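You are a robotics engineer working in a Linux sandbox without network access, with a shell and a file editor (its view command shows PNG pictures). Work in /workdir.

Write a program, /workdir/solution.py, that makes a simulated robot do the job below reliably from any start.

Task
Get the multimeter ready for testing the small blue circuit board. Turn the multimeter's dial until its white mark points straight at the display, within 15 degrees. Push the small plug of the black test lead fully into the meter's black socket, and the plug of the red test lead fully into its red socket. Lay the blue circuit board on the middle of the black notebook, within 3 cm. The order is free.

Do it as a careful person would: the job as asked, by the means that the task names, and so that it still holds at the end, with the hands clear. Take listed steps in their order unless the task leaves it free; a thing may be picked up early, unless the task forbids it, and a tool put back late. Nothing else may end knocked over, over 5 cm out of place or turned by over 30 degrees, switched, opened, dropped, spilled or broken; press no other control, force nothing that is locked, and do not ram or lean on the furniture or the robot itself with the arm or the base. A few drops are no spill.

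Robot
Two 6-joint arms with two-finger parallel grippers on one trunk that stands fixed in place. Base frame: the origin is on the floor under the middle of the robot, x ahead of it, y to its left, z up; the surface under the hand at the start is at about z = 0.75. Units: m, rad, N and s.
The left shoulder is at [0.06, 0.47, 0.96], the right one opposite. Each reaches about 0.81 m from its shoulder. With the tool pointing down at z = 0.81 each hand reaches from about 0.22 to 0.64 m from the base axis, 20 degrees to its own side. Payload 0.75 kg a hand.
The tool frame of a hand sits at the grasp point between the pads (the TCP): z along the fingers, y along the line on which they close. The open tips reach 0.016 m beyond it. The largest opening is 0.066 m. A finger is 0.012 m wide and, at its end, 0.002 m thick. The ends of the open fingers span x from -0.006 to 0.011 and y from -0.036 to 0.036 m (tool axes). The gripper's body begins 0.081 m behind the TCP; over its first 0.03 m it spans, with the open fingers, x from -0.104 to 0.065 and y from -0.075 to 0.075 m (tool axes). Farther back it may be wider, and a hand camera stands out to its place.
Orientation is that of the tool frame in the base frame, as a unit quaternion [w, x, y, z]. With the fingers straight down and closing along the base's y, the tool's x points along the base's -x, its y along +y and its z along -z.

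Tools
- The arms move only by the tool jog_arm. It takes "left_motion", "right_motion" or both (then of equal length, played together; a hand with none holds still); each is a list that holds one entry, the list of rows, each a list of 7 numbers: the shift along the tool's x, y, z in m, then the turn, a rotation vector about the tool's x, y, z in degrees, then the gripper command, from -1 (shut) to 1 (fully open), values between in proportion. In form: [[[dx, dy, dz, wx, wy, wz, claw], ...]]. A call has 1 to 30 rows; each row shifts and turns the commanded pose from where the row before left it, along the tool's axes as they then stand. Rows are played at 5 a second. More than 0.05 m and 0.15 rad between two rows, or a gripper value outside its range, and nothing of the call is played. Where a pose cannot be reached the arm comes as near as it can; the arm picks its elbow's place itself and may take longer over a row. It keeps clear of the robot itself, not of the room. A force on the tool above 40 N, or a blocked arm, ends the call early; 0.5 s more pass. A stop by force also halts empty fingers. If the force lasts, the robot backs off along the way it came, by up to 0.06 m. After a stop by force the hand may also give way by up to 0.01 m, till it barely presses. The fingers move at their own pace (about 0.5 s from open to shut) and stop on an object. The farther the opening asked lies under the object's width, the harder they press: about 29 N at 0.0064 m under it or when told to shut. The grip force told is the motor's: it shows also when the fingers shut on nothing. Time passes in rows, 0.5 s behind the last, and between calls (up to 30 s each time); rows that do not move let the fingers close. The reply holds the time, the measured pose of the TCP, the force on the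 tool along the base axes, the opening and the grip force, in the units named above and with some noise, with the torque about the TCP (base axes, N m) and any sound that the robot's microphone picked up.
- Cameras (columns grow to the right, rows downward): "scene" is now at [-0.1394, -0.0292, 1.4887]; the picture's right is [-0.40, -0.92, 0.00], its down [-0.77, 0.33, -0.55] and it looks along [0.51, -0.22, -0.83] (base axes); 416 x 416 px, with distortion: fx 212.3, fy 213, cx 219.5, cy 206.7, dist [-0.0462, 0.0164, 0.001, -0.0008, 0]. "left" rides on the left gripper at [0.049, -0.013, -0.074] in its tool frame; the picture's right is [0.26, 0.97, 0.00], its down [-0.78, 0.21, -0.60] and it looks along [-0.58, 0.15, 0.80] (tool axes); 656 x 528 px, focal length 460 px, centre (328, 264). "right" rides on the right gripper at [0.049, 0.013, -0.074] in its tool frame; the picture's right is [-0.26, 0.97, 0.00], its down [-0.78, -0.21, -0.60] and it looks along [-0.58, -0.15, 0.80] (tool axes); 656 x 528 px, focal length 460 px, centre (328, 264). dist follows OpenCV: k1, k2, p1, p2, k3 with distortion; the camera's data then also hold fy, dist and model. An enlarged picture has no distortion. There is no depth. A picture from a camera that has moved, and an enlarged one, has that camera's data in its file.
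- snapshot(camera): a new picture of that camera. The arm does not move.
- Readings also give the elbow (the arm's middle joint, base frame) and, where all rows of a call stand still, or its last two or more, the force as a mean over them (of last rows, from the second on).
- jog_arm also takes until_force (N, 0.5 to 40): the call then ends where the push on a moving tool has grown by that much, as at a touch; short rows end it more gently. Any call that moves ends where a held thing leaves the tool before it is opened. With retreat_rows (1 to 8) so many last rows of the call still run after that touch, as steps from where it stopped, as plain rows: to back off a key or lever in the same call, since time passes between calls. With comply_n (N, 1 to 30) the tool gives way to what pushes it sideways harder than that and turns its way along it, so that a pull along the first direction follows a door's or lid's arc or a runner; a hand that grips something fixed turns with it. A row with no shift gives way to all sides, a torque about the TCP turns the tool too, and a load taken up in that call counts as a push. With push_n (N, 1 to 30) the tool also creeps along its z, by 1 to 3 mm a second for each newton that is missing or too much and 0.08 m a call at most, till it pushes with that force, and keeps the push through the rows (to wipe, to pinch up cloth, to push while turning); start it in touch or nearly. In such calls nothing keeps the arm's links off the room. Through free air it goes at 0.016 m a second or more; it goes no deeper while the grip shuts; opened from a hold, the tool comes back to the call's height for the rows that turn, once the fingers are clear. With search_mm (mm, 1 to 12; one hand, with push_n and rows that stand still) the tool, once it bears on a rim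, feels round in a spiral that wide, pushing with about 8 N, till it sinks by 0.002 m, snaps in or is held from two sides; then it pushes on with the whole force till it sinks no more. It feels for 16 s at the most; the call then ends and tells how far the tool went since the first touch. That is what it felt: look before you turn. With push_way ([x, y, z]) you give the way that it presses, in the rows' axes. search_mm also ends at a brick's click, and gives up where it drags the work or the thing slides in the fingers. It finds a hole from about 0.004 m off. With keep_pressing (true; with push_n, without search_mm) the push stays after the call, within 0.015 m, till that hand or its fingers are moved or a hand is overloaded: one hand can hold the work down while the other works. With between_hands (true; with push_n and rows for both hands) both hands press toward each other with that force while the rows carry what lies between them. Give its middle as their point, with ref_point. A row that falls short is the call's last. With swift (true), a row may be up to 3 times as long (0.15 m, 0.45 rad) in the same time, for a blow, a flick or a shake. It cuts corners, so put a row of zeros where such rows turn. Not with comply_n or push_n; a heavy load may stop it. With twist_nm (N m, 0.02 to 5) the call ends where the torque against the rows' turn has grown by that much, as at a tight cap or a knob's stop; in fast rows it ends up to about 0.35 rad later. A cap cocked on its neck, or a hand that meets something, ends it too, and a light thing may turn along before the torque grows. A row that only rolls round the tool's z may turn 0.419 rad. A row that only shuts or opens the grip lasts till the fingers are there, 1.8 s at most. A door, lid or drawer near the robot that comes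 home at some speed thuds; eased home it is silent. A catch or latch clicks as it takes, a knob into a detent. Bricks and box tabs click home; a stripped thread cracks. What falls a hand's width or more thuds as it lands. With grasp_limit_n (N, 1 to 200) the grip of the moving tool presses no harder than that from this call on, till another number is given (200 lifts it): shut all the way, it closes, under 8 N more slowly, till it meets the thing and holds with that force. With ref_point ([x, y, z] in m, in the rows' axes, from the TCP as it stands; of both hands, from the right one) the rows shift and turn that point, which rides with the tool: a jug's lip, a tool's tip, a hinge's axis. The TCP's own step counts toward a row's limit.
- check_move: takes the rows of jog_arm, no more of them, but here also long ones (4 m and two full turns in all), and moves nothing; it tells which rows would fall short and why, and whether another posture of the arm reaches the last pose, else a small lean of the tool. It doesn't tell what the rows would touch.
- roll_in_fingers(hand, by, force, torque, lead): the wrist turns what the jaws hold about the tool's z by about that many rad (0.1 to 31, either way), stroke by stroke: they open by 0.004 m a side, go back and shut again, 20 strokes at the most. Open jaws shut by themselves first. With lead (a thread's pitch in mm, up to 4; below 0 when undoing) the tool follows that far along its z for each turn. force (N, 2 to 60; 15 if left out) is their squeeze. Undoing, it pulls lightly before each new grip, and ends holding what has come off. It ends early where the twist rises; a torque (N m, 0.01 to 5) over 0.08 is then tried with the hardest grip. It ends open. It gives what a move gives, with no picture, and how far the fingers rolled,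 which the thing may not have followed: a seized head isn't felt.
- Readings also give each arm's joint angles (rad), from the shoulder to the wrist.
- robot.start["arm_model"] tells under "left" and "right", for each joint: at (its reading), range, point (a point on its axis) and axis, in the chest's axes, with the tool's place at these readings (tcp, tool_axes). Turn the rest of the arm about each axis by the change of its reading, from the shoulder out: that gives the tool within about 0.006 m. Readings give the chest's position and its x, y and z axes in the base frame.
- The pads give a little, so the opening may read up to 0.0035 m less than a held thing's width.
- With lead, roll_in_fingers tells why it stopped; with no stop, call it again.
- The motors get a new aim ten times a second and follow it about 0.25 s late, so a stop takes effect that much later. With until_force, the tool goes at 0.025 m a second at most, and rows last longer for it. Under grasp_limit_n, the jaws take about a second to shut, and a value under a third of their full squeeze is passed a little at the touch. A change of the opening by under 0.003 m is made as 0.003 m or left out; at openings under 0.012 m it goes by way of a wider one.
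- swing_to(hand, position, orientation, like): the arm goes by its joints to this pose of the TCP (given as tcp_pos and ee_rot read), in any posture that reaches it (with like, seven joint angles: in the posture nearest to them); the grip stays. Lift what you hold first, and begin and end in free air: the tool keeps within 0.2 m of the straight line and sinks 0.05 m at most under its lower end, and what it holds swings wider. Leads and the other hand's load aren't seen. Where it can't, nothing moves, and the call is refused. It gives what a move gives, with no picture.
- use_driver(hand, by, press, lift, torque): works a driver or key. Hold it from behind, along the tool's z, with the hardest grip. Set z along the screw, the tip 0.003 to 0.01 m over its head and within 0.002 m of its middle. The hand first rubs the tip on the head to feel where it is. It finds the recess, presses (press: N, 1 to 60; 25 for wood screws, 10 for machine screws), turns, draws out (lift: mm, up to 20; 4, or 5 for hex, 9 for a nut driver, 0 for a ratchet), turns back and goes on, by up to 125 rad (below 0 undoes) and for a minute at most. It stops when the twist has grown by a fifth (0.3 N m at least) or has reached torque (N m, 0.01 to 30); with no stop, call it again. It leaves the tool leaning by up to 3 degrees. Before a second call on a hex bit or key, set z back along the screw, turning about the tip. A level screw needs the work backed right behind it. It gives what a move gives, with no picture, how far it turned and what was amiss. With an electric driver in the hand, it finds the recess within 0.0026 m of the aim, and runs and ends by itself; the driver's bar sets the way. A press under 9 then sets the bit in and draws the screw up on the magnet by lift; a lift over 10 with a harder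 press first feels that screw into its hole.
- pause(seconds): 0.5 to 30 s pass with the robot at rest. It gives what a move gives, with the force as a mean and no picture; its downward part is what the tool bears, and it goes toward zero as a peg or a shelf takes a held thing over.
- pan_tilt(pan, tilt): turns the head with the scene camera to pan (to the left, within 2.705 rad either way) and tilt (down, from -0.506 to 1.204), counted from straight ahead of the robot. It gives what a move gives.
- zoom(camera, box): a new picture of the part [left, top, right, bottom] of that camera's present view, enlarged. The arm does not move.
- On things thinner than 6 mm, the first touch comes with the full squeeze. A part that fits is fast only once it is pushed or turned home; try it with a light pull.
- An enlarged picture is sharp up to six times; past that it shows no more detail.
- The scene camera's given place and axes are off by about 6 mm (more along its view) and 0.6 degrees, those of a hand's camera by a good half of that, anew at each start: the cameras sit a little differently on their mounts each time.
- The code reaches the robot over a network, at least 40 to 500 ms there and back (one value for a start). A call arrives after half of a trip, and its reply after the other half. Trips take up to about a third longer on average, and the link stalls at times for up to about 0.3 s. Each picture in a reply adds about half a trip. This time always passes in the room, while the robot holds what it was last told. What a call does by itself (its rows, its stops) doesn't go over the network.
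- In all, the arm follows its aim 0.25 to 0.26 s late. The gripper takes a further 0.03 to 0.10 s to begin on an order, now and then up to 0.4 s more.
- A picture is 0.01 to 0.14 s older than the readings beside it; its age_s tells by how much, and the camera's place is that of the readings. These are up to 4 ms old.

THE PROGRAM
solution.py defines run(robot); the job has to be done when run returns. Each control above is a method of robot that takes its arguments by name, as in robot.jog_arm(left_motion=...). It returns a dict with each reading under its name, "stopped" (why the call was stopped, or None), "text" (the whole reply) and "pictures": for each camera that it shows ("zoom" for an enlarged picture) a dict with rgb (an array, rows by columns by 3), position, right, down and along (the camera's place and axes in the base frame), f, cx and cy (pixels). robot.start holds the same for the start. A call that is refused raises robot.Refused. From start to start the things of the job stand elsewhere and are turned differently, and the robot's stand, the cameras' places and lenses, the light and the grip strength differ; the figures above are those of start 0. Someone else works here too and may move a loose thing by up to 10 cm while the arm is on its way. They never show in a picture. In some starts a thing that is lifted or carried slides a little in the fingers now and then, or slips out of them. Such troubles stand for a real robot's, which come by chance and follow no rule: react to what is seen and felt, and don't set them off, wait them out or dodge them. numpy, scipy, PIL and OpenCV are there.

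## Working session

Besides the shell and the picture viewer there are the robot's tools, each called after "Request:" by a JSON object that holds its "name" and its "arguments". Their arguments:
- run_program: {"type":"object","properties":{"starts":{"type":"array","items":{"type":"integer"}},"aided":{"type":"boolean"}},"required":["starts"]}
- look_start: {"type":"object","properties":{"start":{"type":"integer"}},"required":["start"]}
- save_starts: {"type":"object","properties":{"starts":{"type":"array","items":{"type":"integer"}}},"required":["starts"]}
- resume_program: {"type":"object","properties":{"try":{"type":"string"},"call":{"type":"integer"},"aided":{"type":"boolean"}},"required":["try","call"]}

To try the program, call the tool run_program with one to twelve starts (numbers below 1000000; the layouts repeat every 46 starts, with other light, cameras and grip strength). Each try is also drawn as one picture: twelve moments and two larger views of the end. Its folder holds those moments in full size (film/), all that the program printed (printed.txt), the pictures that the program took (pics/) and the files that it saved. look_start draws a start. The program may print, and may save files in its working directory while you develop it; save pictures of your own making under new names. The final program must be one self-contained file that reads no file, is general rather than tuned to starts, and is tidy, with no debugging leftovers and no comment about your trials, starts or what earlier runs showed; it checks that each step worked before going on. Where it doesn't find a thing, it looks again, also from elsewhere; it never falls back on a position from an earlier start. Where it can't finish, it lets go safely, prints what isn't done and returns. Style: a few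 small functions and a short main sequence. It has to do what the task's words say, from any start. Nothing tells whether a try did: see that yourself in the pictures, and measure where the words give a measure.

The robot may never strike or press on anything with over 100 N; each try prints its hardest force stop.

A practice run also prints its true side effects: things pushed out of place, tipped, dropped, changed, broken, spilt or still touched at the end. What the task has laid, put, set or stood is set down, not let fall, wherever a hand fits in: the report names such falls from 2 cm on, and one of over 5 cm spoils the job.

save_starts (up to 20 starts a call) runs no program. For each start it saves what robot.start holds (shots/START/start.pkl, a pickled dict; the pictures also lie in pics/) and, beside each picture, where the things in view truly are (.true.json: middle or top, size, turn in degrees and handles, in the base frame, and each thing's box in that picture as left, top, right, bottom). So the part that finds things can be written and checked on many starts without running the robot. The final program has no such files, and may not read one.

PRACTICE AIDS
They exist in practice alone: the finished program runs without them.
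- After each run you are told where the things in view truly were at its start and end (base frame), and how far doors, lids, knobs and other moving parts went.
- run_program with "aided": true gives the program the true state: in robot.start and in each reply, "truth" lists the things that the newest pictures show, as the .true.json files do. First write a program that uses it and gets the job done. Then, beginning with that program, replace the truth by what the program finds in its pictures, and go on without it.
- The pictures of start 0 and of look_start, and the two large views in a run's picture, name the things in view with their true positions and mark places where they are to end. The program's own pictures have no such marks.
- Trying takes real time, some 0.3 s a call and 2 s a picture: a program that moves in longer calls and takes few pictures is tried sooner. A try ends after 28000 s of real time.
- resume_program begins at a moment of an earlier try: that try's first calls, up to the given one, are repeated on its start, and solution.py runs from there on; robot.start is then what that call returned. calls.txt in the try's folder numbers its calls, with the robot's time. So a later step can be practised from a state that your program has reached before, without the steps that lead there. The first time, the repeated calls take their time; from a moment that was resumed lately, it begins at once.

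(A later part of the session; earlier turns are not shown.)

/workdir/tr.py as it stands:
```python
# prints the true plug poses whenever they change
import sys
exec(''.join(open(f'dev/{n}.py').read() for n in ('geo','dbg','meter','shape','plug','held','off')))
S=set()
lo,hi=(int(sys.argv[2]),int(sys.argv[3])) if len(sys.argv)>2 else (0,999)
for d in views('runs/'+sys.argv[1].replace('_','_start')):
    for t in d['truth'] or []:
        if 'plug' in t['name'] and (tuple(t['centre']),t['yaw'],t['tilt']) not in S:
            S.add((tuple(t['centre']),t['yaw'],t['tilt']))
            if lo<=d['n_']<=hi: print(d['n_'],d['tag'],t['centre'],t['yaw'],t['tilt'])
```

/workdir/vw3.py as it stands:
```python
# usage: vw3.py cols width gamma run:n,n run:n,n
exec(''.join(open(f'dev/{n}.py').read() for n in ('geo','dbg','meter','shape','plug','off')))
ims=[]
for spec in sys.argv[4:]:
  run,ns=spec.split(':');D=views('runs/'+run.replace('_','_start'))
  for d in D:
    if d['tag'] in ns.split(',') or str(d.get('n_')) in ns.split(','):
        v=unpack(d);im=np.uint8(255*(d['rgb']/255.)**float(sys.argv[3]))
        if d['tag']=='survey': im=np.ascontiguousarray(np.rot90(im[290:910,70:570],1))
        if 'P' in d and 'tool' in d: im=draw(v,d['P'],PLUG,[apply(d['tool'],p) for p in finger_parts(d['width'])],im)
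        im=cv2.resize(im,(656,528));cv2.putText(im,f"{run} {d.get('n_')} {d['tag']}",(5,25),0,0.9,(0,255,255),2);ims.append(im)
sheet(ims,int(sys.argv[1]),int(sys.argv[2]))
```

Request:
{"name": "run_program", "arguments": {"starts": [122,138,139,140,141,142,143,144,145,146,147,148], "aided": true}}

```text
start 122: the program ran to its end; ended at 435 s after 223 calls; force stops 0; side effects: none; picture: runs/075_start122/film.png
truly, at the start (base frame, m): range dial middle [0.319, 0.011, 0.78], turned to 45.0 degrees (shut 0.0, open 270.0); multimeter middle [0.315, 0.011, 0.763], turned 84.0 degrees; salvaged circuit board middle [0.374, -0.101, 0.754], turned -84.0 degrees; notebook middle [0.569, -0.165, 0.756], turned -86.0 degrees; spare circuit board middle [0.37, -0.24, 0.754], turned -90.0 degrees; test probe middle [0.29, -0.26, 0.756], turned -90.0 degrees; test probe middle [0.352, 0.19, 0.755], turned -90.0 degrees; test lead middle [0.351, 0.199, 0.753]; small battery middle [0.479, 0.138, 0.759], turned -78.0 degrees; small battery middle [0.461, 0.196, 0.759], turned -87.0 degrees; case screw middle [0.502, 0.057, 0.756], turned 50.0 degrees; glass fuse middle [0.492, -0.303, 0.757], turned -98.0 degrees; ruler middle [0.426, -0.36, 0.751], turned -90.0 degrees; case screw middle [0.516, 0.047, 0.756], turned -50.0 degrees; small battery middle [0.495, 0.195, 0.759], turned -91.0 degrees; small battery middle [0.524, 0.139, 0.759], turned -98.0 degrees
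truly, at the end (base frame, m): range dial middle [0.315, 0.015, 0.78], turned to 135.0 degrees (shut 0.0, open 270.0); test lead plug middle [0.363, 0.019, 0.784], turned 81.0 degrees; multimeter middle [0.311, 0.015, 0.763], turned 85.0 degrees; test lead plug middle [0.345, 0.029, 0.784], turned -38.0 degrees; salvaged circuit board middle [0.56, -0.165, 0.767], turned -59.0 degrees; notebook middle [0.569, -0.165, 0.756], turned -86.0 degrees; test probe middle [0.292, -0.26, 0.755], turned -87.0 degrees; test probe middle [0.352, 0.19, 0.755], turned -90.0 degrees; spare circuit board middle [0.37, -0.24, 0.754], turned -90.0 degrees; steel parts dish middle [0.3, -0.48, 0.771], turned -90.0 degrees; test lead middle [0.351, 0.196, 0.755]; ruler middle [0.426, -0.36, 0.751], turned -90.0 degrees; small battery middle [0.461, 0.196, 0.759], turned -87.0 degrees; glass fuse middle [0.492, -0.303, 0.757], turned -98.0 degrees; power resistor middle [0.486, -0.408, 0.758], turned -84.0 degrees; test lead middle [0.205, -0.1, 0.729]
truly, parts that move: range dial turns from 0 (shut) to 270 (open) degrees: 45 at the start, 45 to 135 on the way, 135 at the end
All done.
PLAN red 0.42 left flip 180 tilt 12 swing -30
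PUSH left 0.097 18 True
PLAN black 0.0 right flip 0 tilt 12 swing None
STOPOVER
PLAN black 1.97 right flip 180 tilt 12 swing -90
PUSH right 0.041 10 True

start 138: the program ran to its end; ended at 552 s after 229 calls; force stops 0; side effects: none; picture: runs/075_start138/film.png
truly, at the start (base frame, m): range dial middle [0.349, -0.048, 0.78], turned to 45.0 degrees (shut 0.0, open 270.0); multimeter middle [0.353, -0.048, 0.763], turned -95.0 degrees; salvaged circuit board middle [0.3, -0.166, 0.754], turned -109.0 degrees; notebook middle [0.59, -0.138, 0.756], turned -90.0 degrees; test probe middle [0.348, 0.19, 0.755], turned -90.0 degrees; small battery middle [0.479, 0.138, 0.759], turned -78.0 degrees; case screw middle [0.502, 0.057, 0.756], turned 50.0 degrees; case screw middle [0.516, 0.047, 0.756], turned -50.0 degrees; test lead middle [0.27, -0.082, 0.753]; test lead middle [0.244, 0.162, 0.743]; small battery middle [0.461, 0.196, 0.759], turned -87.0 degrees; screw tray middle [0.525, 0.05, 0.756], turned -94.0 degrees; case screw middle [0.529, 0.056, 0.756], turned 5.0 degrees; small battery middle [0.524, 0.139, 0.759], turned -98.0 degrees; case screw middle [0.543, 0.044, 0.756], turned -10.0 degrees; small battery middle [0.495, 0.195, 0.759], turned -91.0 degrees
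truly, at the end (base frame, m): range dial middle [0.345, -0.05, 0.78], turned to 135.0 degrees (shut 0.0, open 270.0); test lead plug middle [0.291, -0.062, 0.784], turned 14.0 degrees; multimeter middle [0.349, -0.051, 0.763], turned -95.0 degrees; test lead plug middle [0.314, -0.057, 0.784], turned -127.0 degrees; salvaged circuit board middle [0.583, -0.145, 0.767], turned -147.0 degrees; notebook middle [0.59, -0.138, 0.756], turned -90.0 degrees; test probe middle [0.292, -0.262, 0.755], turned -85.0 degrees; spare circuit board middle [0.37, -0.24, 0.754], turned -90.0 degrees; test probe middle [0.348, 0.19, 0.755], turned -90.0 degrees; steel parts dish middle [0.3, -0.48, 0.771], turned -90.0 degrees; test lead middle [0.276, 0.147, 0.755]; ruler middle [0.426, -0.36, 0.751], turned -90.0 degrees; small battery middle [0.461, 0.196, 0.759], turned -87.0 degrees; glass fuse middle [0.492, -0.303, 0.757], turned -98.0 degrees; power resistor middle [0.486, -0.408, 0.758], turned -84.0 degrees; test lead middle [0.253, -0.063, 0.756]
truly, parts that move: range dial turns from 0 (shut) to 270 (open) degrees: 45 at the start, 44.5 to 135 on the way, 135 at the end
All done.
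PLAN red 0.89 right flip 0 tilt 12 swing 60
PUSH right 0.179 22 True
PLAN black 0.87 right flip 180 tilt 12 swing 15
PUSH right 0.144 18 True

start 139: the program ran to its end; ended at 435 s after 209 calls; force stops 0; side effects: none; picture: runs/075_start139/film.png
truly, at the start (base frame, m): range dial middle [0.417, 0.065, 0.78], turned to 45.0 degrees (shut 0.0, open 270.0); multimeter middle [0.417, 0.069, 0.763], turned 4.0 degrees; test lead plug middle [0.38, -0.029, 0.757], turned -94.0 degrees; salvaged circuit board middle [0.42, -0.127, 0.754], turned -109.0 degrees; notebook middle [0.583, -0.048, 0.756], turned -89.0 degrees; test lead middle [0.35, 0.198, 0.752]; test probe middle [0.403, 0.24, 0.755], turned -89.0 degrees; small battery middle [0.529, 0.188, 0.759], turned -78.0 degrees; small battery middle [0.511, 0.246, 0.759], turned -87.0 degrees; case screw middle [0.552, 0.107, 0.756], turned 50.0 degrees; small battery middle [0.545, 0.245, 0.759], turned -91.0 degrees; case screw middle [0.566, 0.097, 0.756], turned -50.0 degrees; small battery middle [0.574, 0.189, 0.759], turned -98.0 degrees; battery tray middle [0.56, 0.22, 0.758], turned -88.0 degrees; case screw middle [0.579, 0.106, 0.756], turned 5.0 degrees; screw tray middle [0.575, 0.1, 0.756], turned -94.0 degrees
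truly, at the end (base frame, m): range dial middle [0.42, 0.065, 0.78], turned to 135.0 degrees (shut 0.0, open 270.0); test lead plug middle [0.436, 0.013, 0.784], turned 75.0 degrees; multimeter middle [0.42, 0.069, 0.763], turned 5.0 degrees; test lead plug middle [0.432, 0.036, 0.784], turned -41.0 degrees; salvaged circuit board middle [0.583, -0.046, 0.767], turned -141.0 degrees; notebook middle [0.582, -0.049, 0.756], turned -89.0 degrees; steel parts dish middle [0.35, -0.43, 0.771], turned -90.0 degrees; test probe middle [0.342, -0.21, 0.755], turned -89.0 degrees; test lead middle [0.354, 0.202, 0.755]; test probe middle [0.403, 0.24, 0.755], turned -89.0 degrees; spare circuit board middle [0.42, -0.19, 0.754], turned -90.0 degrees; ruler middle [0.476, -0.31, 0.751], turned -90.0 degrees; small battery middle [0.511, 0.246, 0.759], turned -87.0 degrees; power resistor middle [0.536, -0.358, 0.758], turned -84.0 degrees; small battery middle [0.545, 0.245, 0.759], turned -91.0 degrees; glass fuse middle [0.542, -0.253, 0.757], turned -98.0 degrees
truly, parts that move: range dial turns from 0 (shut) to 270 (open) degrees: 45 at the start, 45 to 135 on the way, 135 at the end
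All done.
PLAN red 1.06 left flip 180 tilt 12 swing 45
PUSH left 0.047 6 True
PLAN black 1.16 right flip 180 tilt 22 swing -15
PUSH right 0.013 26 True

start 140: the program ran to its end; ended at 352 s after 196 calls; force stops 0; side effects: none; picture: runs/075_start140/film.png
truly, at the start (base frame, m): range dial middle [0.366, -0.05, 0.78], turned to 45.0 degrees (shut 0.0, open 270.0); multimeter middle [0.37, -0.05, 0.763], turned -90.0 degrees; salvaged circuit board middle [0.346, -0.128, 0.754], turned 168.0 degrees; notebook middle [0.603, -0.176, 0.756], turned -180.0 degrees; test probe middle [0.352, 0.14, 0.755], turned -90.0 degrees; test lead middle [0.296, 0.144, 0.752]; small battery middle [0.461, 0.146, 0.759], turned -87.0 degrees; small battery middle [0.479, 0.088, 0.759], turned -78.0 degrees; test lead middle [0.279, -0.054, 0.754]; small battery middle [0.495, 0.145, 0.759], turned -91.0 degrees; case screw middle [0.502, 0.008, 0.756], turned 50.0 degrees; battery tray middle [0.51, 0.12, 0.758], turned -88.0 degrees; small battery middle [0.524, 0.089, 0.759], turned -98.0 degrees; small battery middle [0.529, 0.145, 0.759], turned -95.0 degrees; case screw middle [0.516, -0.003, 0.756], turned -50.0 degrees; spare circuit board middle [0.37, -0.29, 0.754], turned -90.0 degrees
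truly, at the end (base frame, m): range dial middle [0.362, -0.053, 0.78], turned to 135.0 degrees (shut 0.0, open 270.0); test lead plug middle [0.309, -0.068, 0.784], turned 14.0 degrees; multimeter middle [0.366, -0.053, 0.763], turned -90.0 degrees; test lead plug middle [0.328, -0.061, 0.784], turned -92.0 degrees; salvaged circuit board middle [0.594, -0.176, 0.767], turned -151.0 degrees; notebook middle [0.603, -0.176, 0.756], turned -180.0 degrees; test probe middle [0.288, -0.31, 0.755], turned -90.0 degrees; spare circuit board middle [0.37, -0.29, 0.754], turned -90.0 degrees; test lead middle [0.304, 0.138, 0.755]; test probe middle [0.352, 0.14, 0.755], turned -90.0 degrees; ruler middle [0.426, -0.41, 0.751], turned -90.0 degrees; steel parts dish middle [0.3, -0.53, 0.771], turned -90.0 degrees; glass fuse middle [0.492, -0.352, 0.757], turned -98.0 degrees; plastic jug middle [0.384, 0.587, 0.818], turned -10.0 degrees; computer tower middle [0.601, 0.367, 0.935], turned -90.0 degrees; test lead middle [0.268, -0.047, 0.755]
truly, parts that move: range dial turns from 0 (shut) to 270 (open) degrees: 45 at the start, 44.5 to 135 on the way, 135 at the end
All done.
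PLAN red 1.05 left flip 180 tilt 22 swing 90
PUSH left 0.056 10 True
PLAN black 0.76 right flip 180 tilt 12 swing 15
PUSH right 0.139 14 True

start 141: the program ran to its end; ended at 379 s after 195 calls; force stops 0; side effects: none; picture: runs/075_start141/film.png
truly, at the start (base frame, m): range dial middle [0.28, -0.019, 0.78], turned to 45.0 degrees (shut 0.0, open 270.0); test lead plug middle [0.408, -0.117, 0.758], turned 94.0 degrees; multimeter middle [0.276, -0.019, 0.763], turned 95.0 degrees; salvaged circuit board middle [0.39, -0.036, 0.754], turned -16.0 degrees; notebook middle [0.56, -0.13, 0.756], turned -90.0 degrees; test probe middle [0.348, 0.19, 0.755], turned -90.0 degrees; test lead middle [0.285, 0.225, 0.753]; test lead middle [0.285, -0.018, 0.758]; small battery middle [0.479, 0.138, 0.759], turned -78.0 degrees; small battery middle [0.461, 0.196, 0.759], turned -87.0 degrees; spare circuit board middle [0.37, -0.24, 0.754], turned -90.0 degrees; small battery middle [0.495, 0.195, 0.759], turned -91.0 degrees; case screw middle [0.502, 0.057, 0.756], turned 50.0 degrees; test probe middle [0.292, -0.26, 0.755], turned -89.0 degrees; battery tray middle [0.51, 0.17, 0.758], turned -88.0 degrees; small battery middle [0.524, 0.139, 0.759], turned -98.0 degrees
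truly, at the end (base frame, m): range dial middle [0.278, -0.019, 0.78], turned to 135.0 degrees (shut 0.0, open 270.0); test lead plug middle [0.33, -0.002, 0.784], turned -179.0 degrees; multimeter middle [0.274, -0.02, 0.763], turned 94.0 degrees; test lead plug middle [0.306, 0.001, 0.784], turned -40.0 degrees; salvaged circuit board middle [0.557, -0.129, 0.767], turned -56.0 degrees; notebook middle [0.56, -0.13, 0.756], turned -90.0 degrees; test probe middle [0.292, -0.26, 0.755], turned -89.0 degrees; test lead middle [0.3, 0.203, 0.755]; spare circuit board middle [0.37, -0.24, 0.754], turned -90.0 degrees; steel parts dish middle [0.3, -0.48, 0.771], turned -90.0 degrees; test probe middle [0.348, 0.19, 0.755], turned -90.0 degrees; ruler middle [0.426, -0.36, 0.751], turned -90.0 degrees; glass fuse middle [0.492, -0.303, 0.757], turned -98.0 degrees; power resistor middle [0.486, -0.408, 0.758], turned -84.0 degrees; small battery middle [0.461, 0.196, 0.759], turned -87.0 degrees; small battery middle [0.495, 0.195, 0.759], turned -91.0 degrees
truly, parts that move: range dial turns from 0 (shut) to 270 (open) degrees: 45 at the start, 45 to 135 on the way, 135 at the end
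All done.
PLAN red 0.32 left flip 180 tilt 12 swing -45
PUSH left 0.077 22 True
PLAN black 0.84 right flip 0 tilt 2 swing 0
PUSH right 0.05 6 True

start 142: the program ran to its end; ended at 379 s after 200 calls; force stops 0; side effects: none; picture: runs/075_start142/film.png
truly, at the start (base frame, m): range dial middle [0.293, 0.041, 0.78], turned to 45.0 degrees (shut 0.0, open 270.0); test lead plug middle [0.408, -0.195, 0.757], turned 59.0 degrees; multimeter middle [0.297, 0.042, 0.763], turned -83.0 degrees; test lead plug middle [0.445, 0.1, 0.757], turned -105.0 degrees; salvaged circuit board middle [0.281, -0.157, 0.754], turned 53.0 degrees; notebook middle [0.609, -0.122, 0.756], turned 10.0 degrees; spare circuit board middle [0.42, -0.24, 0.754], turned -90.0 degrees; test probe middle [0.342, -0.26, 0.755], turned -90.0 degrees; ruler middle [0.476, -0.36, 0.751], turned -90.0 degrees; test probe middle [0.402, 0.19, 0.755], turned -90.0 degrees; test lead middle [0.322, -0.042, 0.752]; glass fuse middle [0.542, -0.303, 0.757], turned -98.0 degrees; test lead middle [0.416, 0.233, 0.757]; blown fuse middle [0.582, -0.304, 0.757], turned -88.0 degrees; small battery middle [0.529, 0.138, 0.759], turned -78.0 degrees; power resistor middle [0.536, -0.408, 0.758], turned -84.0 degrees
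truly, at the end (base frame, m): range dial middle [0.29, 0.045, 0.78], turned to 135.0 degrees (shut 0.0, open 270.0); test lead plug middle [0.243, 0.021, 0.784], turned 93.0 degrees; multimeter middle [0.293, 0.045, 0.763], turned -85.0 degrees; test lead plug middle [0.262, 0.031, 0.784], turned -153.0 degrees; salvaged circuit board middle [0.602, -0.119, 0.767], turned -56.0 degrees; notebook middle [0.609, -0.122, 0.756], turned 10.0 degrees; test probe middle [0.341, -0.256, 0.755], turned -84.0 degrees; test lead middle [0.322, 0.162, 0.765]; steel parts dish middle [0.35, -0.48, 0.771], turned -90.0 degrees; test probe middle [0.402, 0.19, 0.755], turned -90.0 degrees; spare circuit board middle [0.42, -0.24, 0.754], turned -90.0 degrees; ruler middle [0.476, -0.36, 0.751], turned -90.0 degrees; small battery middle [0.511, 0.196, 0.759], turned -87.0 degrees; glass fuse middle [0.542, -0.303, 0.757], turned -98.0 degrees; power resistor middle [0.536, -0.408, 0.758], turned -84.0 degrees; small battery middle [0.545, 0.195, 0.759], turned -91.0 degrees
truly, parts that move: range dial turns from 0 (shut) to 270 (open) degrees: 45 at the start, 44.5 to 135 on the way, 135 at the end
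All done.
PLAN red 0.22 left flip 180 tilt 12 swing 15
PUSH left 0.102 26 True
PLAN black 1.37 right flip 0 tilt 2 swing 90
PUSH right 0.053 18 True

start 143: the program ran to its end; ended at 554 s after 239 calls; force stops 0; side effects: none; picture: runs/075_start143/film.png
truly, at the start (base frame, m): range dial middle [0.415, -0.021, 0.78], turned to 45.0 degrees (shut 0.0, open 270.0); test lead plug middle [0.361, -0.161, 0.757], turned 60.0 degrees; multimeter middle [0.416, -0.017, 0.763], turned -20.0 degrees; test lead plug middle [0.284, 0.18, 0.757], turned 28.0 degrees; salvaged circuit board middle [0.433, -0.126, 0.754], turned 111.0 degrees; notebook middle [0.627, -0.116, 0.756], turned -112.0 degrees; test probe middle [0.342, -0.26, 0.755], turned -90.0 degrees; spare circuit board middle [0.42, -0.24, 0.754], turned -90.0 degrees; ruler middle [0.476, -0.36, 0.751], turned -90.0 degrees; glass fuse middle [0.542, -0.302, 0.757], turned -98.0 degrees; test lead middle [0.255, -0.049, 0.743]; test lead middle [0.304, 0.243, 0.75]; test probe middle [0.398, 0.19, 0.755], turned -90.0 degrees; blown fuse middle [0.582, -0.304, 0.757], turned -88.0 degrees; power resistor middle [0.536, -0.408, 0.758], turned -84.0 degrees; glass fuse middle [0.622, -0.305, 0.757], turned -78.0 degrees
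truly, at the end (base frame, m): range dial middle [0.417, -0.021, 0.78], turned to 135.0 degrees (shut 0.0, open 270.0); test lead plug middle [0.412, -0.076, 0.784], turned 71.0 degrees; multimeter middle [0.418, -0.017, 0.763], turned -19.0 degrees; test lead plug middle [0.418, -0.052, 0.784], turned -84.0 degrees; salvaged circuit board middle [0.624, -0.113, 0.767], turned 34.0 degrees; notebook middle [0.626, -0.117, 0.756], turned -112.0 degrees; test probe middle [0.342, -0.26, 0.755], turned -90.0 degrees; steel parts dish middle [0.35, -0.48, 0.771], turned -90.0 degrees; test lead middle [0.365, 0.172, 0.757]; spare circuit board middle [0.42, -0.24, 0.754], turned -90.0 degrees; test probe middle [0.398, 0.19, 0.755], turned -90.0 degrees; ruler middle [0.476, -0.36, 0.751], turned -90.0 degrees; small battery middle [0.511, 0.196, 0.759], turned -87.0 degrees; glass fuse middle [0.542, -0.302, 0.757], turned -98.0 degrees; test lead middle [0.261, -0.042, 0.743]; power resistor middle [0.536, -0.408, 0.758], turned -84.0 degrees
truly, parts that move: range dial turns from 0 (shut) to 270 (open) degrees: 45 at the start, 44.9 to 135.4 on the way, 135 at the end
All done.
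PLAN black 0.21 right flip 180 tilt 12 swing 0
PUSH right 0.098 26 True
PLAN red 0.0 left flip 0 tilt 12 swing None
STOPOVER
PLAN red 1.89 left flip 180 tilt 22 swing 30
PUSH left 0.035 10 True

start 144: the program ran to its end; ended at 605 s after 253 calls; force stops 0; side effects: none; picture: runs/075_start144/film.png
truly, at the start (base frame, m): range dial middle [0.306, 0.128, 0.78], turned to 45.0 degrees (shut 0.0, open 270.0); multimeter middle [0.308, 0.132, 0.763], turned -29.0 degrees; salvaged circuit board middle [0.364, -0.047, 0.754], turned 32.0 degrees; notebook middle [0.52, 0.014, 0.756], turned -92.0 degrees; test probe middle [0.352, 0.29, 0.755], turned -90.0 degrees; test lead middle [0.344, 0.351, 0.754]; small battery middle [0.461, 0.296, 0.759], turned -87.0 degrees; small battery middle [0.479, 0.238, 0.759], turned -78.0 degrees; small battery middle [0.495, 0.295, 0.759], turned -91.0 degrees; battery tray middle [0.51, 0.27, 0.758], turned -88.0 degrees; test probe middle [0.291, -0.16, 0.756], turned -90.0 degrees; small battery middle [0.529, 0.295, 0.759], turned -95.0 degrees; small battery middle [0.524, 0.239, 0.759], turned -98.0 degrees; spare circuit board middle [0.37, -0.14, 0.754], turned -90.0 degrees; screw tray middle [0.525, 0.15, 0.756], turned -94.0 degrees; computer tower middle [0.601, 0.517, 0.935], turned -90.0 degrees
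truly, at the end (base frame, m): range dial middle [0.306, 0.127, 0.78], turned to 135.0 degrees (shut 0.0, open 270.0); test lead plug middle [0.297, 0.072, 0.784], turned 80.0 degrees; multimeter middle [0.308, 0.131, 0.763], turned -26.0 degrees; test lead plug middle [0.305, 0.096, 0.784], turned -103.0 degrees; salvaged circuit board middle [0.513, 0.012, 0.767], turned 45.0 degrees; notebook middle [0.52, 0.014, 0.756], turned -92.0 degrees; steel parts dish middle [0.3, -0.38, 0.771], turned -90.0 degrees; test lead middle [0.335, 0.331, 0.759]; test probe middle [0.352, 0.29, 0.755], turned -90.0 degrees; test probe middle [0.292, -0.16, 0.755], turned -89.0 degrees; ruler middle [0.426, -0.26, 0.751], turned -90.0 degrees; small battery middle [0.461, 0.296, 0.759], turned -87.0 degrees; spare circuit board middle [0.37, -0.14, 0.754], turned -90.0 degrees; power resistor middle [0.486, -0.308, 0.758], turned -84.0 degrees; small battery middle [0.479, 0.238, 0.759], turned -78.0 degrees; small battery middle [0.495, 0.295, 0.759], turned -91.0 degrees
truly, parts that move: range dial turns from 0 (shut) to 270 (open) degrees: 45 at the start, 44.3 to 135 on the way, 135 at the end
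Trouble: the blue board is not where it was seen.
Trouble: the left arm was stopped: stopped in row 8 (left hand): the held thing left the tool; the commanded pose is now the measured one.
All done.
STOP left [-3.3  4.1 -1.3] 0.088 stopped in row 8 (left hand
PLAN black 0.49 right flip 180 tilt 22 swing 15
PUSH right 0.062 10 True
PLAN red 0.21 left flip 180 tilt 12 swing 15
PUSH left 0.173 6 True

start 145: the program ran to its end; ended at 379 s after 208 calls; force stops 0; side effects: none; picture: runs/075_start145/film.png
truly, at the start (base frame, m): range dial middle [0.364, -0.011, 0.78], turned to 45.0 degrees (shut 0.0, open 270.0); multimeter middle [0.36, -0.011, 0.763], turned 96.0 degrees; salvaged circuit board middle [0.307, -0.092, 0.754], turned -103.0 degrees; notebook middle [0.561, -0.112, 0.756], turned 84.0 degrees; test probe middle [0.292, -0.21, 0.755], turned -89.0 degrees; spare circuit board middle [0.37, -0.19, 0.754], turned -90.0 degrees; test lead middle [0.297, 0.233, 0.754]; test probe middle [0.35, 0.24, 0.756], turned -90.0 degrees; small battery middle [0.479, 0.188, 0.759], turned -78.0 degrees; small battery middle [0.461, 0.246, 0.759], turned -87.0 degrees; glass fuse middle [0.492, -0.253, 0.757], turned -98.0 degrees; ruler middle [0.426, -0.31, 0.751], turned -90.0 degrees; case screw middle [0.502, 0.107, 0.756], turned 50.0 degrees; small battery middle [0.495, 0.245, 0.759], turned -91.0 degrees; small battery middle [0.524, 0.189, 0.759], turned -98.0 degrees; battery tray middle [0.51, 0.22, 0.758], turned -88.0 degrees
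truly, at the end (base frame, m): range dial middle [0.366, -0.012, 0.78], turned to 135.0 degrees (shut 0.0, open 270.0); test lead plug middle [0.413, 0.0, 0.784], turned 95.0 degrees; multimeter middle [0.362, -0.012, 0.763], turned 94.0 degrees; test lead plug middle [0.393, 0.005, 0.784], turned -8.0 degrees; salvaged circuit board middle [0.558, -0.115, 0.767], turned -145.0 degrees; notebook middle [0.561, -0.112, 0.756], turned 84.0 degrees; steel parts dish middle [0.3, -0.43, 0.771], turned -90.0 degrees; test probe middle [0.292, -0.21, 0.755], turned -89.0 degrees; test probe middle [0.35, 0.24, 0.756], turned -90.0 degrees; test lead middle [0.329, 0.206, 0.759]; spare circuit board middle [0.37, -0.19, 0.754], turned -90.0 degrees; ruler middle [0.426, -0.31, 0.751], turned -90.0 degrees; computer power button middle [0.455, 0.547, 1.121], slid to -0.0 (shut 0.0, open 0.002); small battery middle [0.461, 0.246, 0.759], turned -87.0 degrees; power resistor middle [0.486, -0.358, 0.758], turned -84.0 degrees; glass fuse middle [0.492, -0.253, 0.757], turned -98.0 degrees
truly, parts that move: range dial turns from 0 (shut) to 270 (open) degrees: 45 at the start, 45 to 135 on the way, 135 at the end; computer power button slides from 0 (shut) to 2 (open) mm: -0 at the start, -0 to -0 on the way, -0 at the end
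All done.
PLAN black 2.91 left flip 180 tilt -10 swing -90
PUSH left 0.052 18 True
PLAN red 0.97 left flip 0 tilt -22 swing -15
PUSH left 0.072 18 True

start 146: the program ran to its end; ended at 477 s after 233 calls; force stops 0; side effects: none; picture: runs/075_start146/film.png
truly, at the start (base frame, m): range dial middle [0.352, 0.066, 0.78], turned to 45.0 degrees (shut 0.0, open 270.0); test lead plug middle [0.384, -0.009, 0.757], turned 13.0 degrees; multimeter middle [0.348, 0.067, 0.763], turned 82.0 degrees; salvaged circuit board middle [0.291, -0.024, 0.754], turned -119.0 degrees; notebook middle [0.574, 0.005, 0.756], turned 92.0 degrees; test probe middle [0.342, -0.16, 0.755], turned -89.0 degrees; test probe middle [0.398, 0.29, 0.755], turned -90.0 degrees; spare circuit board middle [0.42, -0.14, 0.754], turned -90.0 degrees; test lead middle [0.291, 0.249, 0.741]; small battery middle [0.529, 0.238, 0.759], turned -78.0 degrees; test lead middle [0.26, 0.084, 0.752]; case screw middle [0.552, 0.157, 0.756], turned 50.0 degrees; small battery middle [0.511, 0.296, 0.759], turned -87.0 degrees; case screw middle [0.566, 0.147, 0.756], turned -50.0 degrees; small battery middle [0.545, 0.295, 0.759], turned -91.0 degrees; case screw middle [0.579, 0.156, 0.756], turned 5.0 degrees
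truly, at the end (base frame, m): range dial middle [0.352, 0.068, 0.78], turned to 135.0 degrees (shut 0.0, open 270.0); test lead plug middle [0.401, 0.068, 0.784], turned 87.0 degrees; multimeter middle [0.348, 0.068, 0.763], turned 81.0 degrees; test lead plug middle [0.382, 0.076, 0.784], turned 2.0 degrees; salvaged circuit board middle [0.568, 0.014, 0.767], turned -42.0 degrees; notebook middle [0.574, 0.005, 0.756], turned 92.0 degrees; steel parts dish middle [0.35, -0.38, 0.771], turned -90.0 degrees; test lead middle [0.317, 0.229, 0.757]; test probe middle [0.398, 0.29, 0.755], turned -90.0 degrees; test probe middle [0.338, -0.144, 0.755], turned -85.0 degrees; ruler middle [0.476, -0.26, 0.751], turned -90.0 degrees; spare circuit board middle [0.42, -0.14, 0.754], turned -90.0 degrees; test lead middle [0.309, 0.068, 0.766]; small battery middle [0.511, 0.296, 0.759], turned -87.0 degrees; power resistor middle [0.536, -0.308, 0.758], turned -84.0 degrees; small battery middle [0.529, 0.238, 0.759], turned -78.0 degrees
truly, parts that move: range dial turns from 0 (shut) to 270 (open) degrees: 45 at the start, 44.8 to 135 on the way, 135 at the end
Trouble: the red plug was not found.
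All done.
PLAN black 1.51 left flip 0 tilt 2 swing -75
PUSH left 0.071 18 True
PLAN red 0.43 left flip 0 tilt 2 swing 0
PUSH left 0.07 18 True

start 147: the program ran to its end; ended at 442 s after 221 calls; force stops 0; side effects: none; picture: runs/075_start147/film.png
truly, at the start (base frame, m): range dial middle [0.386, 0.045, 0.78], turned to 45.0 degrees (shut 0.0, open 270.0); multimeter middle [0.385, 0.041, 0.763], turned 168.0 degrees; salvaged circuit board middle [0.405, -0.08, 0.754], turned 131.0 degrees; notebook middle [0.59, -0.097, 0.756], turned -78.0 degrees; spare circuit board middle [0.37, -0.19, 0.754], turned -90.0 degrees; test probe middle [0.292, -0.21, 0.755], turned -90.0 degrees; ruler middle [0.426, -0.31, 0.751], turned -90.0 degrees; glass fuse middle [0.492, -0.253, 0.757], turned -98.0 degrees; blown fuse middle [0.532, -0.254, 0.757], turned -88.0 degrees; power resistor middle [0.486, -0.358, 0.758], turned -84.0 degrees; test lead middle [0.309, 0.236, 0.752]; steel parts dish middle [0.3, -0.43, 0.771], turned -90.0 degrees; test probe middle [0.348, 0.24, 0.755], turned -90.0 degrees; parts tray middle [0.535, -0.32, 0.758], turned -92.0 degrees; test lead middle [0.206, -0.001, 0.732]; glass fuse middle [0.572, -0.255, 0.757], turned -78.0 degrees
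truly, at the end (base frame, m): range dial middle [0.381, 0.048, 0.78], turned to 135.0 degrees (shut 0.0, open 270.0); test lead plug middle [0.377, 0.104, 0.784], turned -89.0 degrees; multimeter middle [0.381, 0.045, 0.763], turned 169.0 degrees; test lead plug middle [0.369, 0.082, 0.784], turned 29.0 degrees; salvaged circuit board middle [0.585, -0.099, 0.767], turned 127.0 degrees; notebook middle [0.59, -0.097, 0.756], turned -78.0 degrees; steel parts dish middle [0.3, -0.43, 0.771], turned -90.0 degrees; test lead middle [0.315, 0.233, 0.756]; test probe middle [0.348, 0.24, 0.755], turned -90.0 degrees; test probe middle [0.292, -0.21, 0.755], turned -89.0 degrees; ruler middle [0.426, -0.31, 0.751], turned -90.0 degrees; spare circuit board middle [0.37, -0.19, 0.754], turned -90.0 degrees; small battery middle [0.461, 0.246, 0.759], turned -87.0 degrees; computer power button middle [0.455, 0.547, 1.121], slid to -0.0 (shut 0.0, open 0.002); power resistor middle [0.486, -0.358, 0.758], turned -84.0 degrees; small battery middle [0.495, 0.245, 0.759], turned -91.0 degrees
truly, parts that move: range dial turns from 0 (shut) to 270 (open) degrees: 45 at the start, 44.2 to 135.3 on the way, 135 at the end; computer power button slides from 0 (shut) to 2 (open) mm: -0 at the start, -0 to -0 on the way, -0 at the end
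Trouble: the black plug is not where it was seen.
All done.
PLAN red 0.41 left flip 180 tilt 12 swing -45
PUSH left 0.092 22 True
PLAN black 1.88 left flip 180 tilt 22 swing 15
PUSH left 0.162 18 True

start 148: the program ran to its end; ended at 534 s after 227 calls; force stops 0; side effects: none; picture: runs/075_start148/film.png
truly, at the start (base frame, m): range dial middle [0.432, -0.008, 0.78], turned to 45.0 degrees (shut 0.0, open 270.0); multimeter middle [0.428, -0.008, 0.763], turned 91.0 degrees; salvaged circuit board middle [0.356, -0.157, 0.754], turned -37.0 degrees; notebook middle [0.647, -0.083, 0.756], turned -91.0 degrees; test probe middle [0.342, -0.26, 0.755], turned -89.0 degrees; test lead middle [0.315, 0.203, 0.754]; spare circuit board middle [0.42, -0.24, 0.754], turned -90.0 degrees; test probe middle [0.398, 0.19, 0.755], turned -90.0 degrees; test lead middle [0.248, 0.033, 0.73]; small battery middle [0.529, 0.138, 0.759], turned -78.0 degrees; small battery middle [0.511, 0.196, 0.759], turned -87.0 degrees; case screw middle [0.552, 0.058, 0.756], turned 50.0 degrees; small battery middle [0.545, 0.195, 0.759], turned -91.0 degrees; case screw middle [0.566, 0.047, 0.756], turned -50.0 degrees; battery tray middle [0.56, 0.17, 0.758], turned -88.0 degrees; small battery middle [0.574, 0.139, 0.759], turned -98.0 degrees
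truly, at the end (base frame, m): range dial middle [0.432, -0.01, 0.78], turned to 135.0 degrees (shut 0.0, open 270.0); test lead plug middle [0.482, 0.01, 0.784], turned -118.0 degrees; multimeter middle [0.428, -0.01, 0.763], turned 91.0 degrees; test lead plug middle [0.46, 0.006, 0.784], turned -14.0 degrees; salvaged circuit board middle [0.636, -0.087, 0.767], turned -58.0 degrees; notebook middle [0.646, -0.084, 0.756], turned -91.0 degrees; test probe middle [0.341, -0.26, 0.755], turned -85.0 degrees; test lead middle [0.367, 0.182, 0.757]; steel parts dish middle [0.35, -0.48, 0.771], turned -90.0 degrees; test probe middle [0.398, 0.19, 0.755], turned -90.0 degrees; spare circuit board middle [0.42, -0.24, 0.754], turned -90.0 degrees; ruler middle [0.476, -0.36, 0.751], turned -90.0 degrees; small battery middle [0.511, 0.196, 0.759], turned -87.0 degrees; glass fuse middle [0.542, -0.302, 0.757], turned -98.0 degrees; small battery middle [0.545, 0.195, 0.759], turned -91.0 degrees; test lead middle [0.289, 0.007, 0.746]
truly, parts that move: range dial turns from 0 (shut) to 270 (open) degrees: 45 at the start, 45 to 135.6 on the way, 135 at the end
All done.
PLAN black 1.93 right flip 0 tilt 22 swing 60
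PUSH right 0.031 14 True
PLAN red 0.0 left flip 0 tilt 12 swing None
STOPOVER
PLAN red 0.93 left flip 180 tilt 32 swing -15
PUSH left 0.058 6 True
```

```bash
cd /workdir; grep -n "board\|TROUBLE\|STOP\|travel" runs/075_start144/log.txt | cut -c1-170 | sed -n 8,42p; grep -n -B8 "TROUBLE" runs/075_start147/log.txt | cut -c1-150;  grep -n -B14 "TROUBLE" runs/075_start146/log.txt | cut -c1-130 | grep -v travel
```

```text
27:  travel left 0.84 [305.3 128.9 821.8] yaw 152.0 z [ 0. -0. -1.]
36:  travel left 0.81 [287.2 142.7 844.8] yaw 125.5 z [-0.051  0.071 -0.996]
40:  travel left 0.81 [ 250.  320. 1000.] yaw 135.0 z [ 0. -0. -1.]
42:board 0.75 [358.5 -39.  750. ] yaw 30.0 z [0. 0. 1.]
44:  travel left 0.81 [326.1 -38.8 825.9] yaw -131.4 z [ 0.214 -0.365 -0.906]
45:see board 0.8 [362.7 -48.8 750. ] yaw 30.0 z [0. 0. 1.]
46:keep 10 board
48:PLAN board left 0.054 0.058 [362.  -47.6 767.5] yaw 120.0 z [ 0.129 -0.224 -0.966] [507.6  15.8 780.7] yaw 134.6 z [ 0.372 -0.377 -0.848]
49:  travel left 0.81 [362.  -47.6 797.5] yaw 120.0 z [ 0.129 -0.224 -0.966]
50:see board 0.0 [370.4 -43.2 750. ] yaw 66.0 z [0. 0. 1.]
51:keep 11 board
52:TROUBLE the blue board is not where it was seen 
53:  travel left 0.81 [ 250.  320. 1000.] yaw 135.0 z [ 0. -0. -1.]
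57:board 0.75 [375.  60. 750.] yaw 30.0 z [0. 0. 1.]
59:  travel left 0.81 [382.5  87.2 827.5] yaw 72.4 z [-0.053  0.069 -0.996]
60:see board 0.79 [379.9  50.9 750. ] yaw 34.0 z [0. 0. 1.]
61:keep 14 board
63:PLAN board left 0.054 0.058 [379.1  52.1 767.5] yaw 124.0 z [ 0.145 -0.215 -0.966] [508.3  16.5 780.7] yaw 134.7 z [ 0.373 -0.377 -0.848]
64:  travel left 0.81 [379.1  52.1 797.5] yaw 124.0 z [ 0.145 -0.215 -0.966]
65:see board 0.76 [378.5  50.2 750. ] yaw 34.0 z [0. 0. 1.]
66:keep 15 board
69:board shut None [378.   50.9 765.5] yaw 123.7 z [ 0.146 -0.221 -0.964] [-0.3  0.6  6.6] [0.27, -0.08, -0.05] 0.0407 33.5 []
74:  travel left 0.81 [508.3  16.5 802.7] yaw 134.7 z [ 0.373 -0.377 -0.848]
75:STOP left [-3.3  4.1 -1.3] 0.088 stopped in row 8 (left hand): the held thing left the tool; the commanded pose is now the measured one
76:TROUBLE the left arm was stopped: stopped in row 8 (left hand): the held thing left the tool; the commanded pose is now the measured one 
78:  travel left 0.81 [ 250.  320. 1000.] yaw 135.0 z [ 0. -0. -1.]
82:board 0.81 [429.   43.5 750. ] yaw 40.0 z [0. 0. 1.]
84:  travel left 0.81 [400.2  22.  840.6] yaw -120.2 z [ 0.112 -0.133 -0.985]
85:see board 0.83 [423.3  33.6 763. ] yaw 40.0 z [0. 0. 1.]
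86:keep 20 board
88:PLAN board left 0.054 0.059 [422.4  34.7 780.5] yaw 130.0 z [ 0.166 -0.198 -0.966] [507.6  16.5 780.7] yaw 134.6 z [ 0.372 -0.377 -0.848]
89:  travel left 0.81 [422.4  34.7 810.5] yaw 130.0 z [ 0.166 -0.198 -0.966]
90:see board 0.66 [421.9  35.  763. ] yaw 40.0 z [0. 0. 1.]
91:keep 21 board
95:board shut None [421.1  36.3 778. ] yaw 129.6 z [ 0.165 -0.198 -0.966] [-10.2  13.5   4.2] [-0.32, -0.27, 0.03] 0.0407 32.8 []
159-see plug black 0.09 [315.5 -77.9 756. ] yaw 127.6 z [ 0.791  0.611 -0.045] 93
160-see plug black 1.18 [310.6 -74.5 764.4] yaw 112.1 z [ 0.104  0.403 -0.909] 166
161-keep 35 plug
162-PLAN hand black right 4.6 flip -22 [360. -60. 815.] yaw -150.0 z [-0.321  0.557  0.766]
163-  travel right 0.81 [ 250. -320. 1000.] yaw -135.0 z [ 0.  0. -1.]
164-  travel right 0.81 [300.5 -42.5 797.5] yaw 112.1 z [ 0.141 -0.347 -0.927]
165-see plug black 0.79 [311.6 -70.6 764.5] yaw 113.7 z [-0.025  0.008 -1.   ] -179
166-keep 36 plug
167:TROUBLE the black plug is not where it was seen 
123-guess 0.4 [201.1 179.8 750. ] yaw 80.0 z [0. 0. 1.]
124-guess 0.4 [199.   70.3 750. ] yaw 80.0 z [0. 0. 1.]
126-guess 0.74 [246.8  80.5 750. ] yaw 160.0 z [0. 0. 1.]
127-guess 0.51 [196.1 174.4 750. ] yaw -120.0 z [0. 0. 1.]
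128-guess 0.47 [195.3 115.9 750. ] yaw -140.0 z [0. 0. 1.]
130-guess 0.74 [247.8  81.1 750. ] yaw 160.0 z [0. 0. 1.]
131-guess 0.35 [398.9  88.9 750. ] yaw 100.0 z [0. 0. 1.]
132-guess 0.33 [ 191.1 -153.5  750. ] yaw -80.0 z [0. 0. 1.]
134-guess 0.36 [ 189.9 -247.2  750. ] yaw 80.0 z [0. 0. 1.]
135-guess 0.3 [405.1 106.  750. ] yaw -140.0 z [0. 0. 1.]
136-guess 0.21 [ 188.7 -300.7  750. ] yaw 80.0 z [0. 0. 1.]
137:TROUBLE the red plug was not found 
```

```bash
cd /workdir; sed -n 152,161p runs/075_start147/log.txt | cut -c1-130; sed -n 168,185p runs/075_start147/log.txt | cut -c1-130 | grep -v travel; echo; sed -n 50,160p runs/075_start146/log.txt | cut -c1-130 | grep "see plug\|plug$\|PLAN\|TROUBLE\|survey"; python3 tr.py 075_146 | head -5; python3 vw3.py 4 470 0.7 075_147:35,36,38,39 075_146:plug
```

```text
keep 33 sight
SEATED red 1.75 [-0.2  0.1  1.  -0.2  0.2 -5.2]
keep 34 seated
  travel left 0.81 [ 250.  320. 1000.] yaw 135.0 z [ 0. -0. -1.]
  travel right 0.81 [325.4 -90.7 813.9] yaw -125.5 z [-0.199 -0.278 -0.94 ]
see plug black 0.11 [314.8 -76.9 750.5] yaw 119.5 z [ 0.058 -0.128  0.99 ] -1
see plug black 0.11 [310.  -80.3 752.2] yaw 119.8 z [0.518 0.245 0.82 ] 35
see plug black 0.09 [315.5 -77.9 756. ] yaw 127.6 z [ 0.791  0.611 -0.045] 93
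see plug black 1.18 [310.6 -74.5 764.4] yaw 112.1 z [ 0.104  0.403 -0.909] 166
keep 35 plug
   glide [ 0.3 -0.2 -0.4] [  2.4 -34.4   4.3   6.2  -8.3  -3.3]
keep 37 survey
meter 0.55 [388.9  46.6 776. ] yaw 170.0 z [0. 0. 1.] [(array([0.4 , 0.32]), array([0.9 , 0.58]))]
see plug black 1.25 [312.8 -71.6 750. ] yaw 110.7 z [-0.099 -0.     0.995] -5
see plug black 1.26 [312.7 -71.5 749.8] yaw 110.7 z [-0.093 -0.007  0.996] -5
see plug black 0.56 [301.9 -74.2 755.2] yaw 108.6 z [ 0.945  0.314 -0.095] 95
see plug black 1.16 [307.2 -71.9 768.6] yaw 108.0 z [ 0.396  0.027 -0.918] 157
keep 38 plug
PLAN black 1.88 left flip 180 tilt 22 swing 15
see plug black 1.93 [311.4 -71.2 751.4] yaw 108.1 z [-0.     0.031  1.   ] 1
keep 39 plug
   glide [ 0.9 -1.9  4.2] [-0.6  7.4  1.4  3.7 -7.7 -2.6]
   nudge [-0.9  1.9 -4.2] [ 0.8 -0.1 -0.5] [-0.1  5.4  3.3  6.3 -6.8 -6.3]
see plug black 2.14 [311.3 -70.8 751.2] yaw 108.3 z [-0.005  0.023  1.   ] 0

PLAN slide [14. 16.  0.] True
keep 15 survey
keep 16 survey
see plug red 0.68 [245.1  79.5 751.4] yaw 154.0 z [-0.019 -0.037  0.999] -2
see plug red 0.63 [245.6  79.6 752. ] yaw 154.2 z [-0.063 -0.046  0.997] -4
see plug red 0.37 [240.3  70.  754. ] yaw 150.9 z [0.398 0.866 0.302] 72
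see plug red 0.53 [242.   74.6 765. ] yaw 152.4 z [ 0.293  0.428 -0.855] 149
keep 17 plug
see plug red 0.55 [392.2 270.8 750. ] yaw 80.2 z [-0.128  0.015  0.992] -7
see plug red 0.52 [395.6 270.6 749.2] yaw 84.5 z [-0.328  0.027  0.944] -19
see plug red 0.32 [382.1 271.  755.3] yaw 90.4 z [ 0.937 -0.004  0.35 ] 69
see plug red 0.58 [389.5 273.  765.5] yaw 81.3 z [ 0.359 -0.093 -0.929] 158
keep 18 plug
TROUBLE the red plug was not found 
keep 23 survey
keep 24 survey
see plug black 1.26 [384.6  -9.7 750.1] yaw -168.0 z [-0.157 -0.088  0.984] -3
see plug black 1.3 [385.6  -8.7 750.7] yaw -168.1 z [-0.234 -0.167  0.958] -7
keep 25 plug
see plug black 1.48 [384.1 -10.1 750.2] yaw -168.2 z [-0.171 -0.086  0.982] -3
keep 26 plug
PLAN black 1.51 left flip 0 tilt 2 swing -75
see plug black 1.6 [385.2 -11.9 752.4] yaw -168.9 z [-0.188 -0.102  0.977] -4
keep 27 plug
see plug black 1.71 [385.3 -11.9 752. ] yaw -168.8 z [-0.191 -0.104  0.976] -4
keep 28 plug
2 sight [0.384, -0.009, 0.757] 13.0 9
3 sight [0.246, 0.084, 0.758] -26.0 0
8 sight [0.384, -0.009, 0.757] 13.0 11
12 laid [0.384, -0.009, 0.757] 12.0 12
29 held [0.381, -0.003, 0.776] 11.0 11
```

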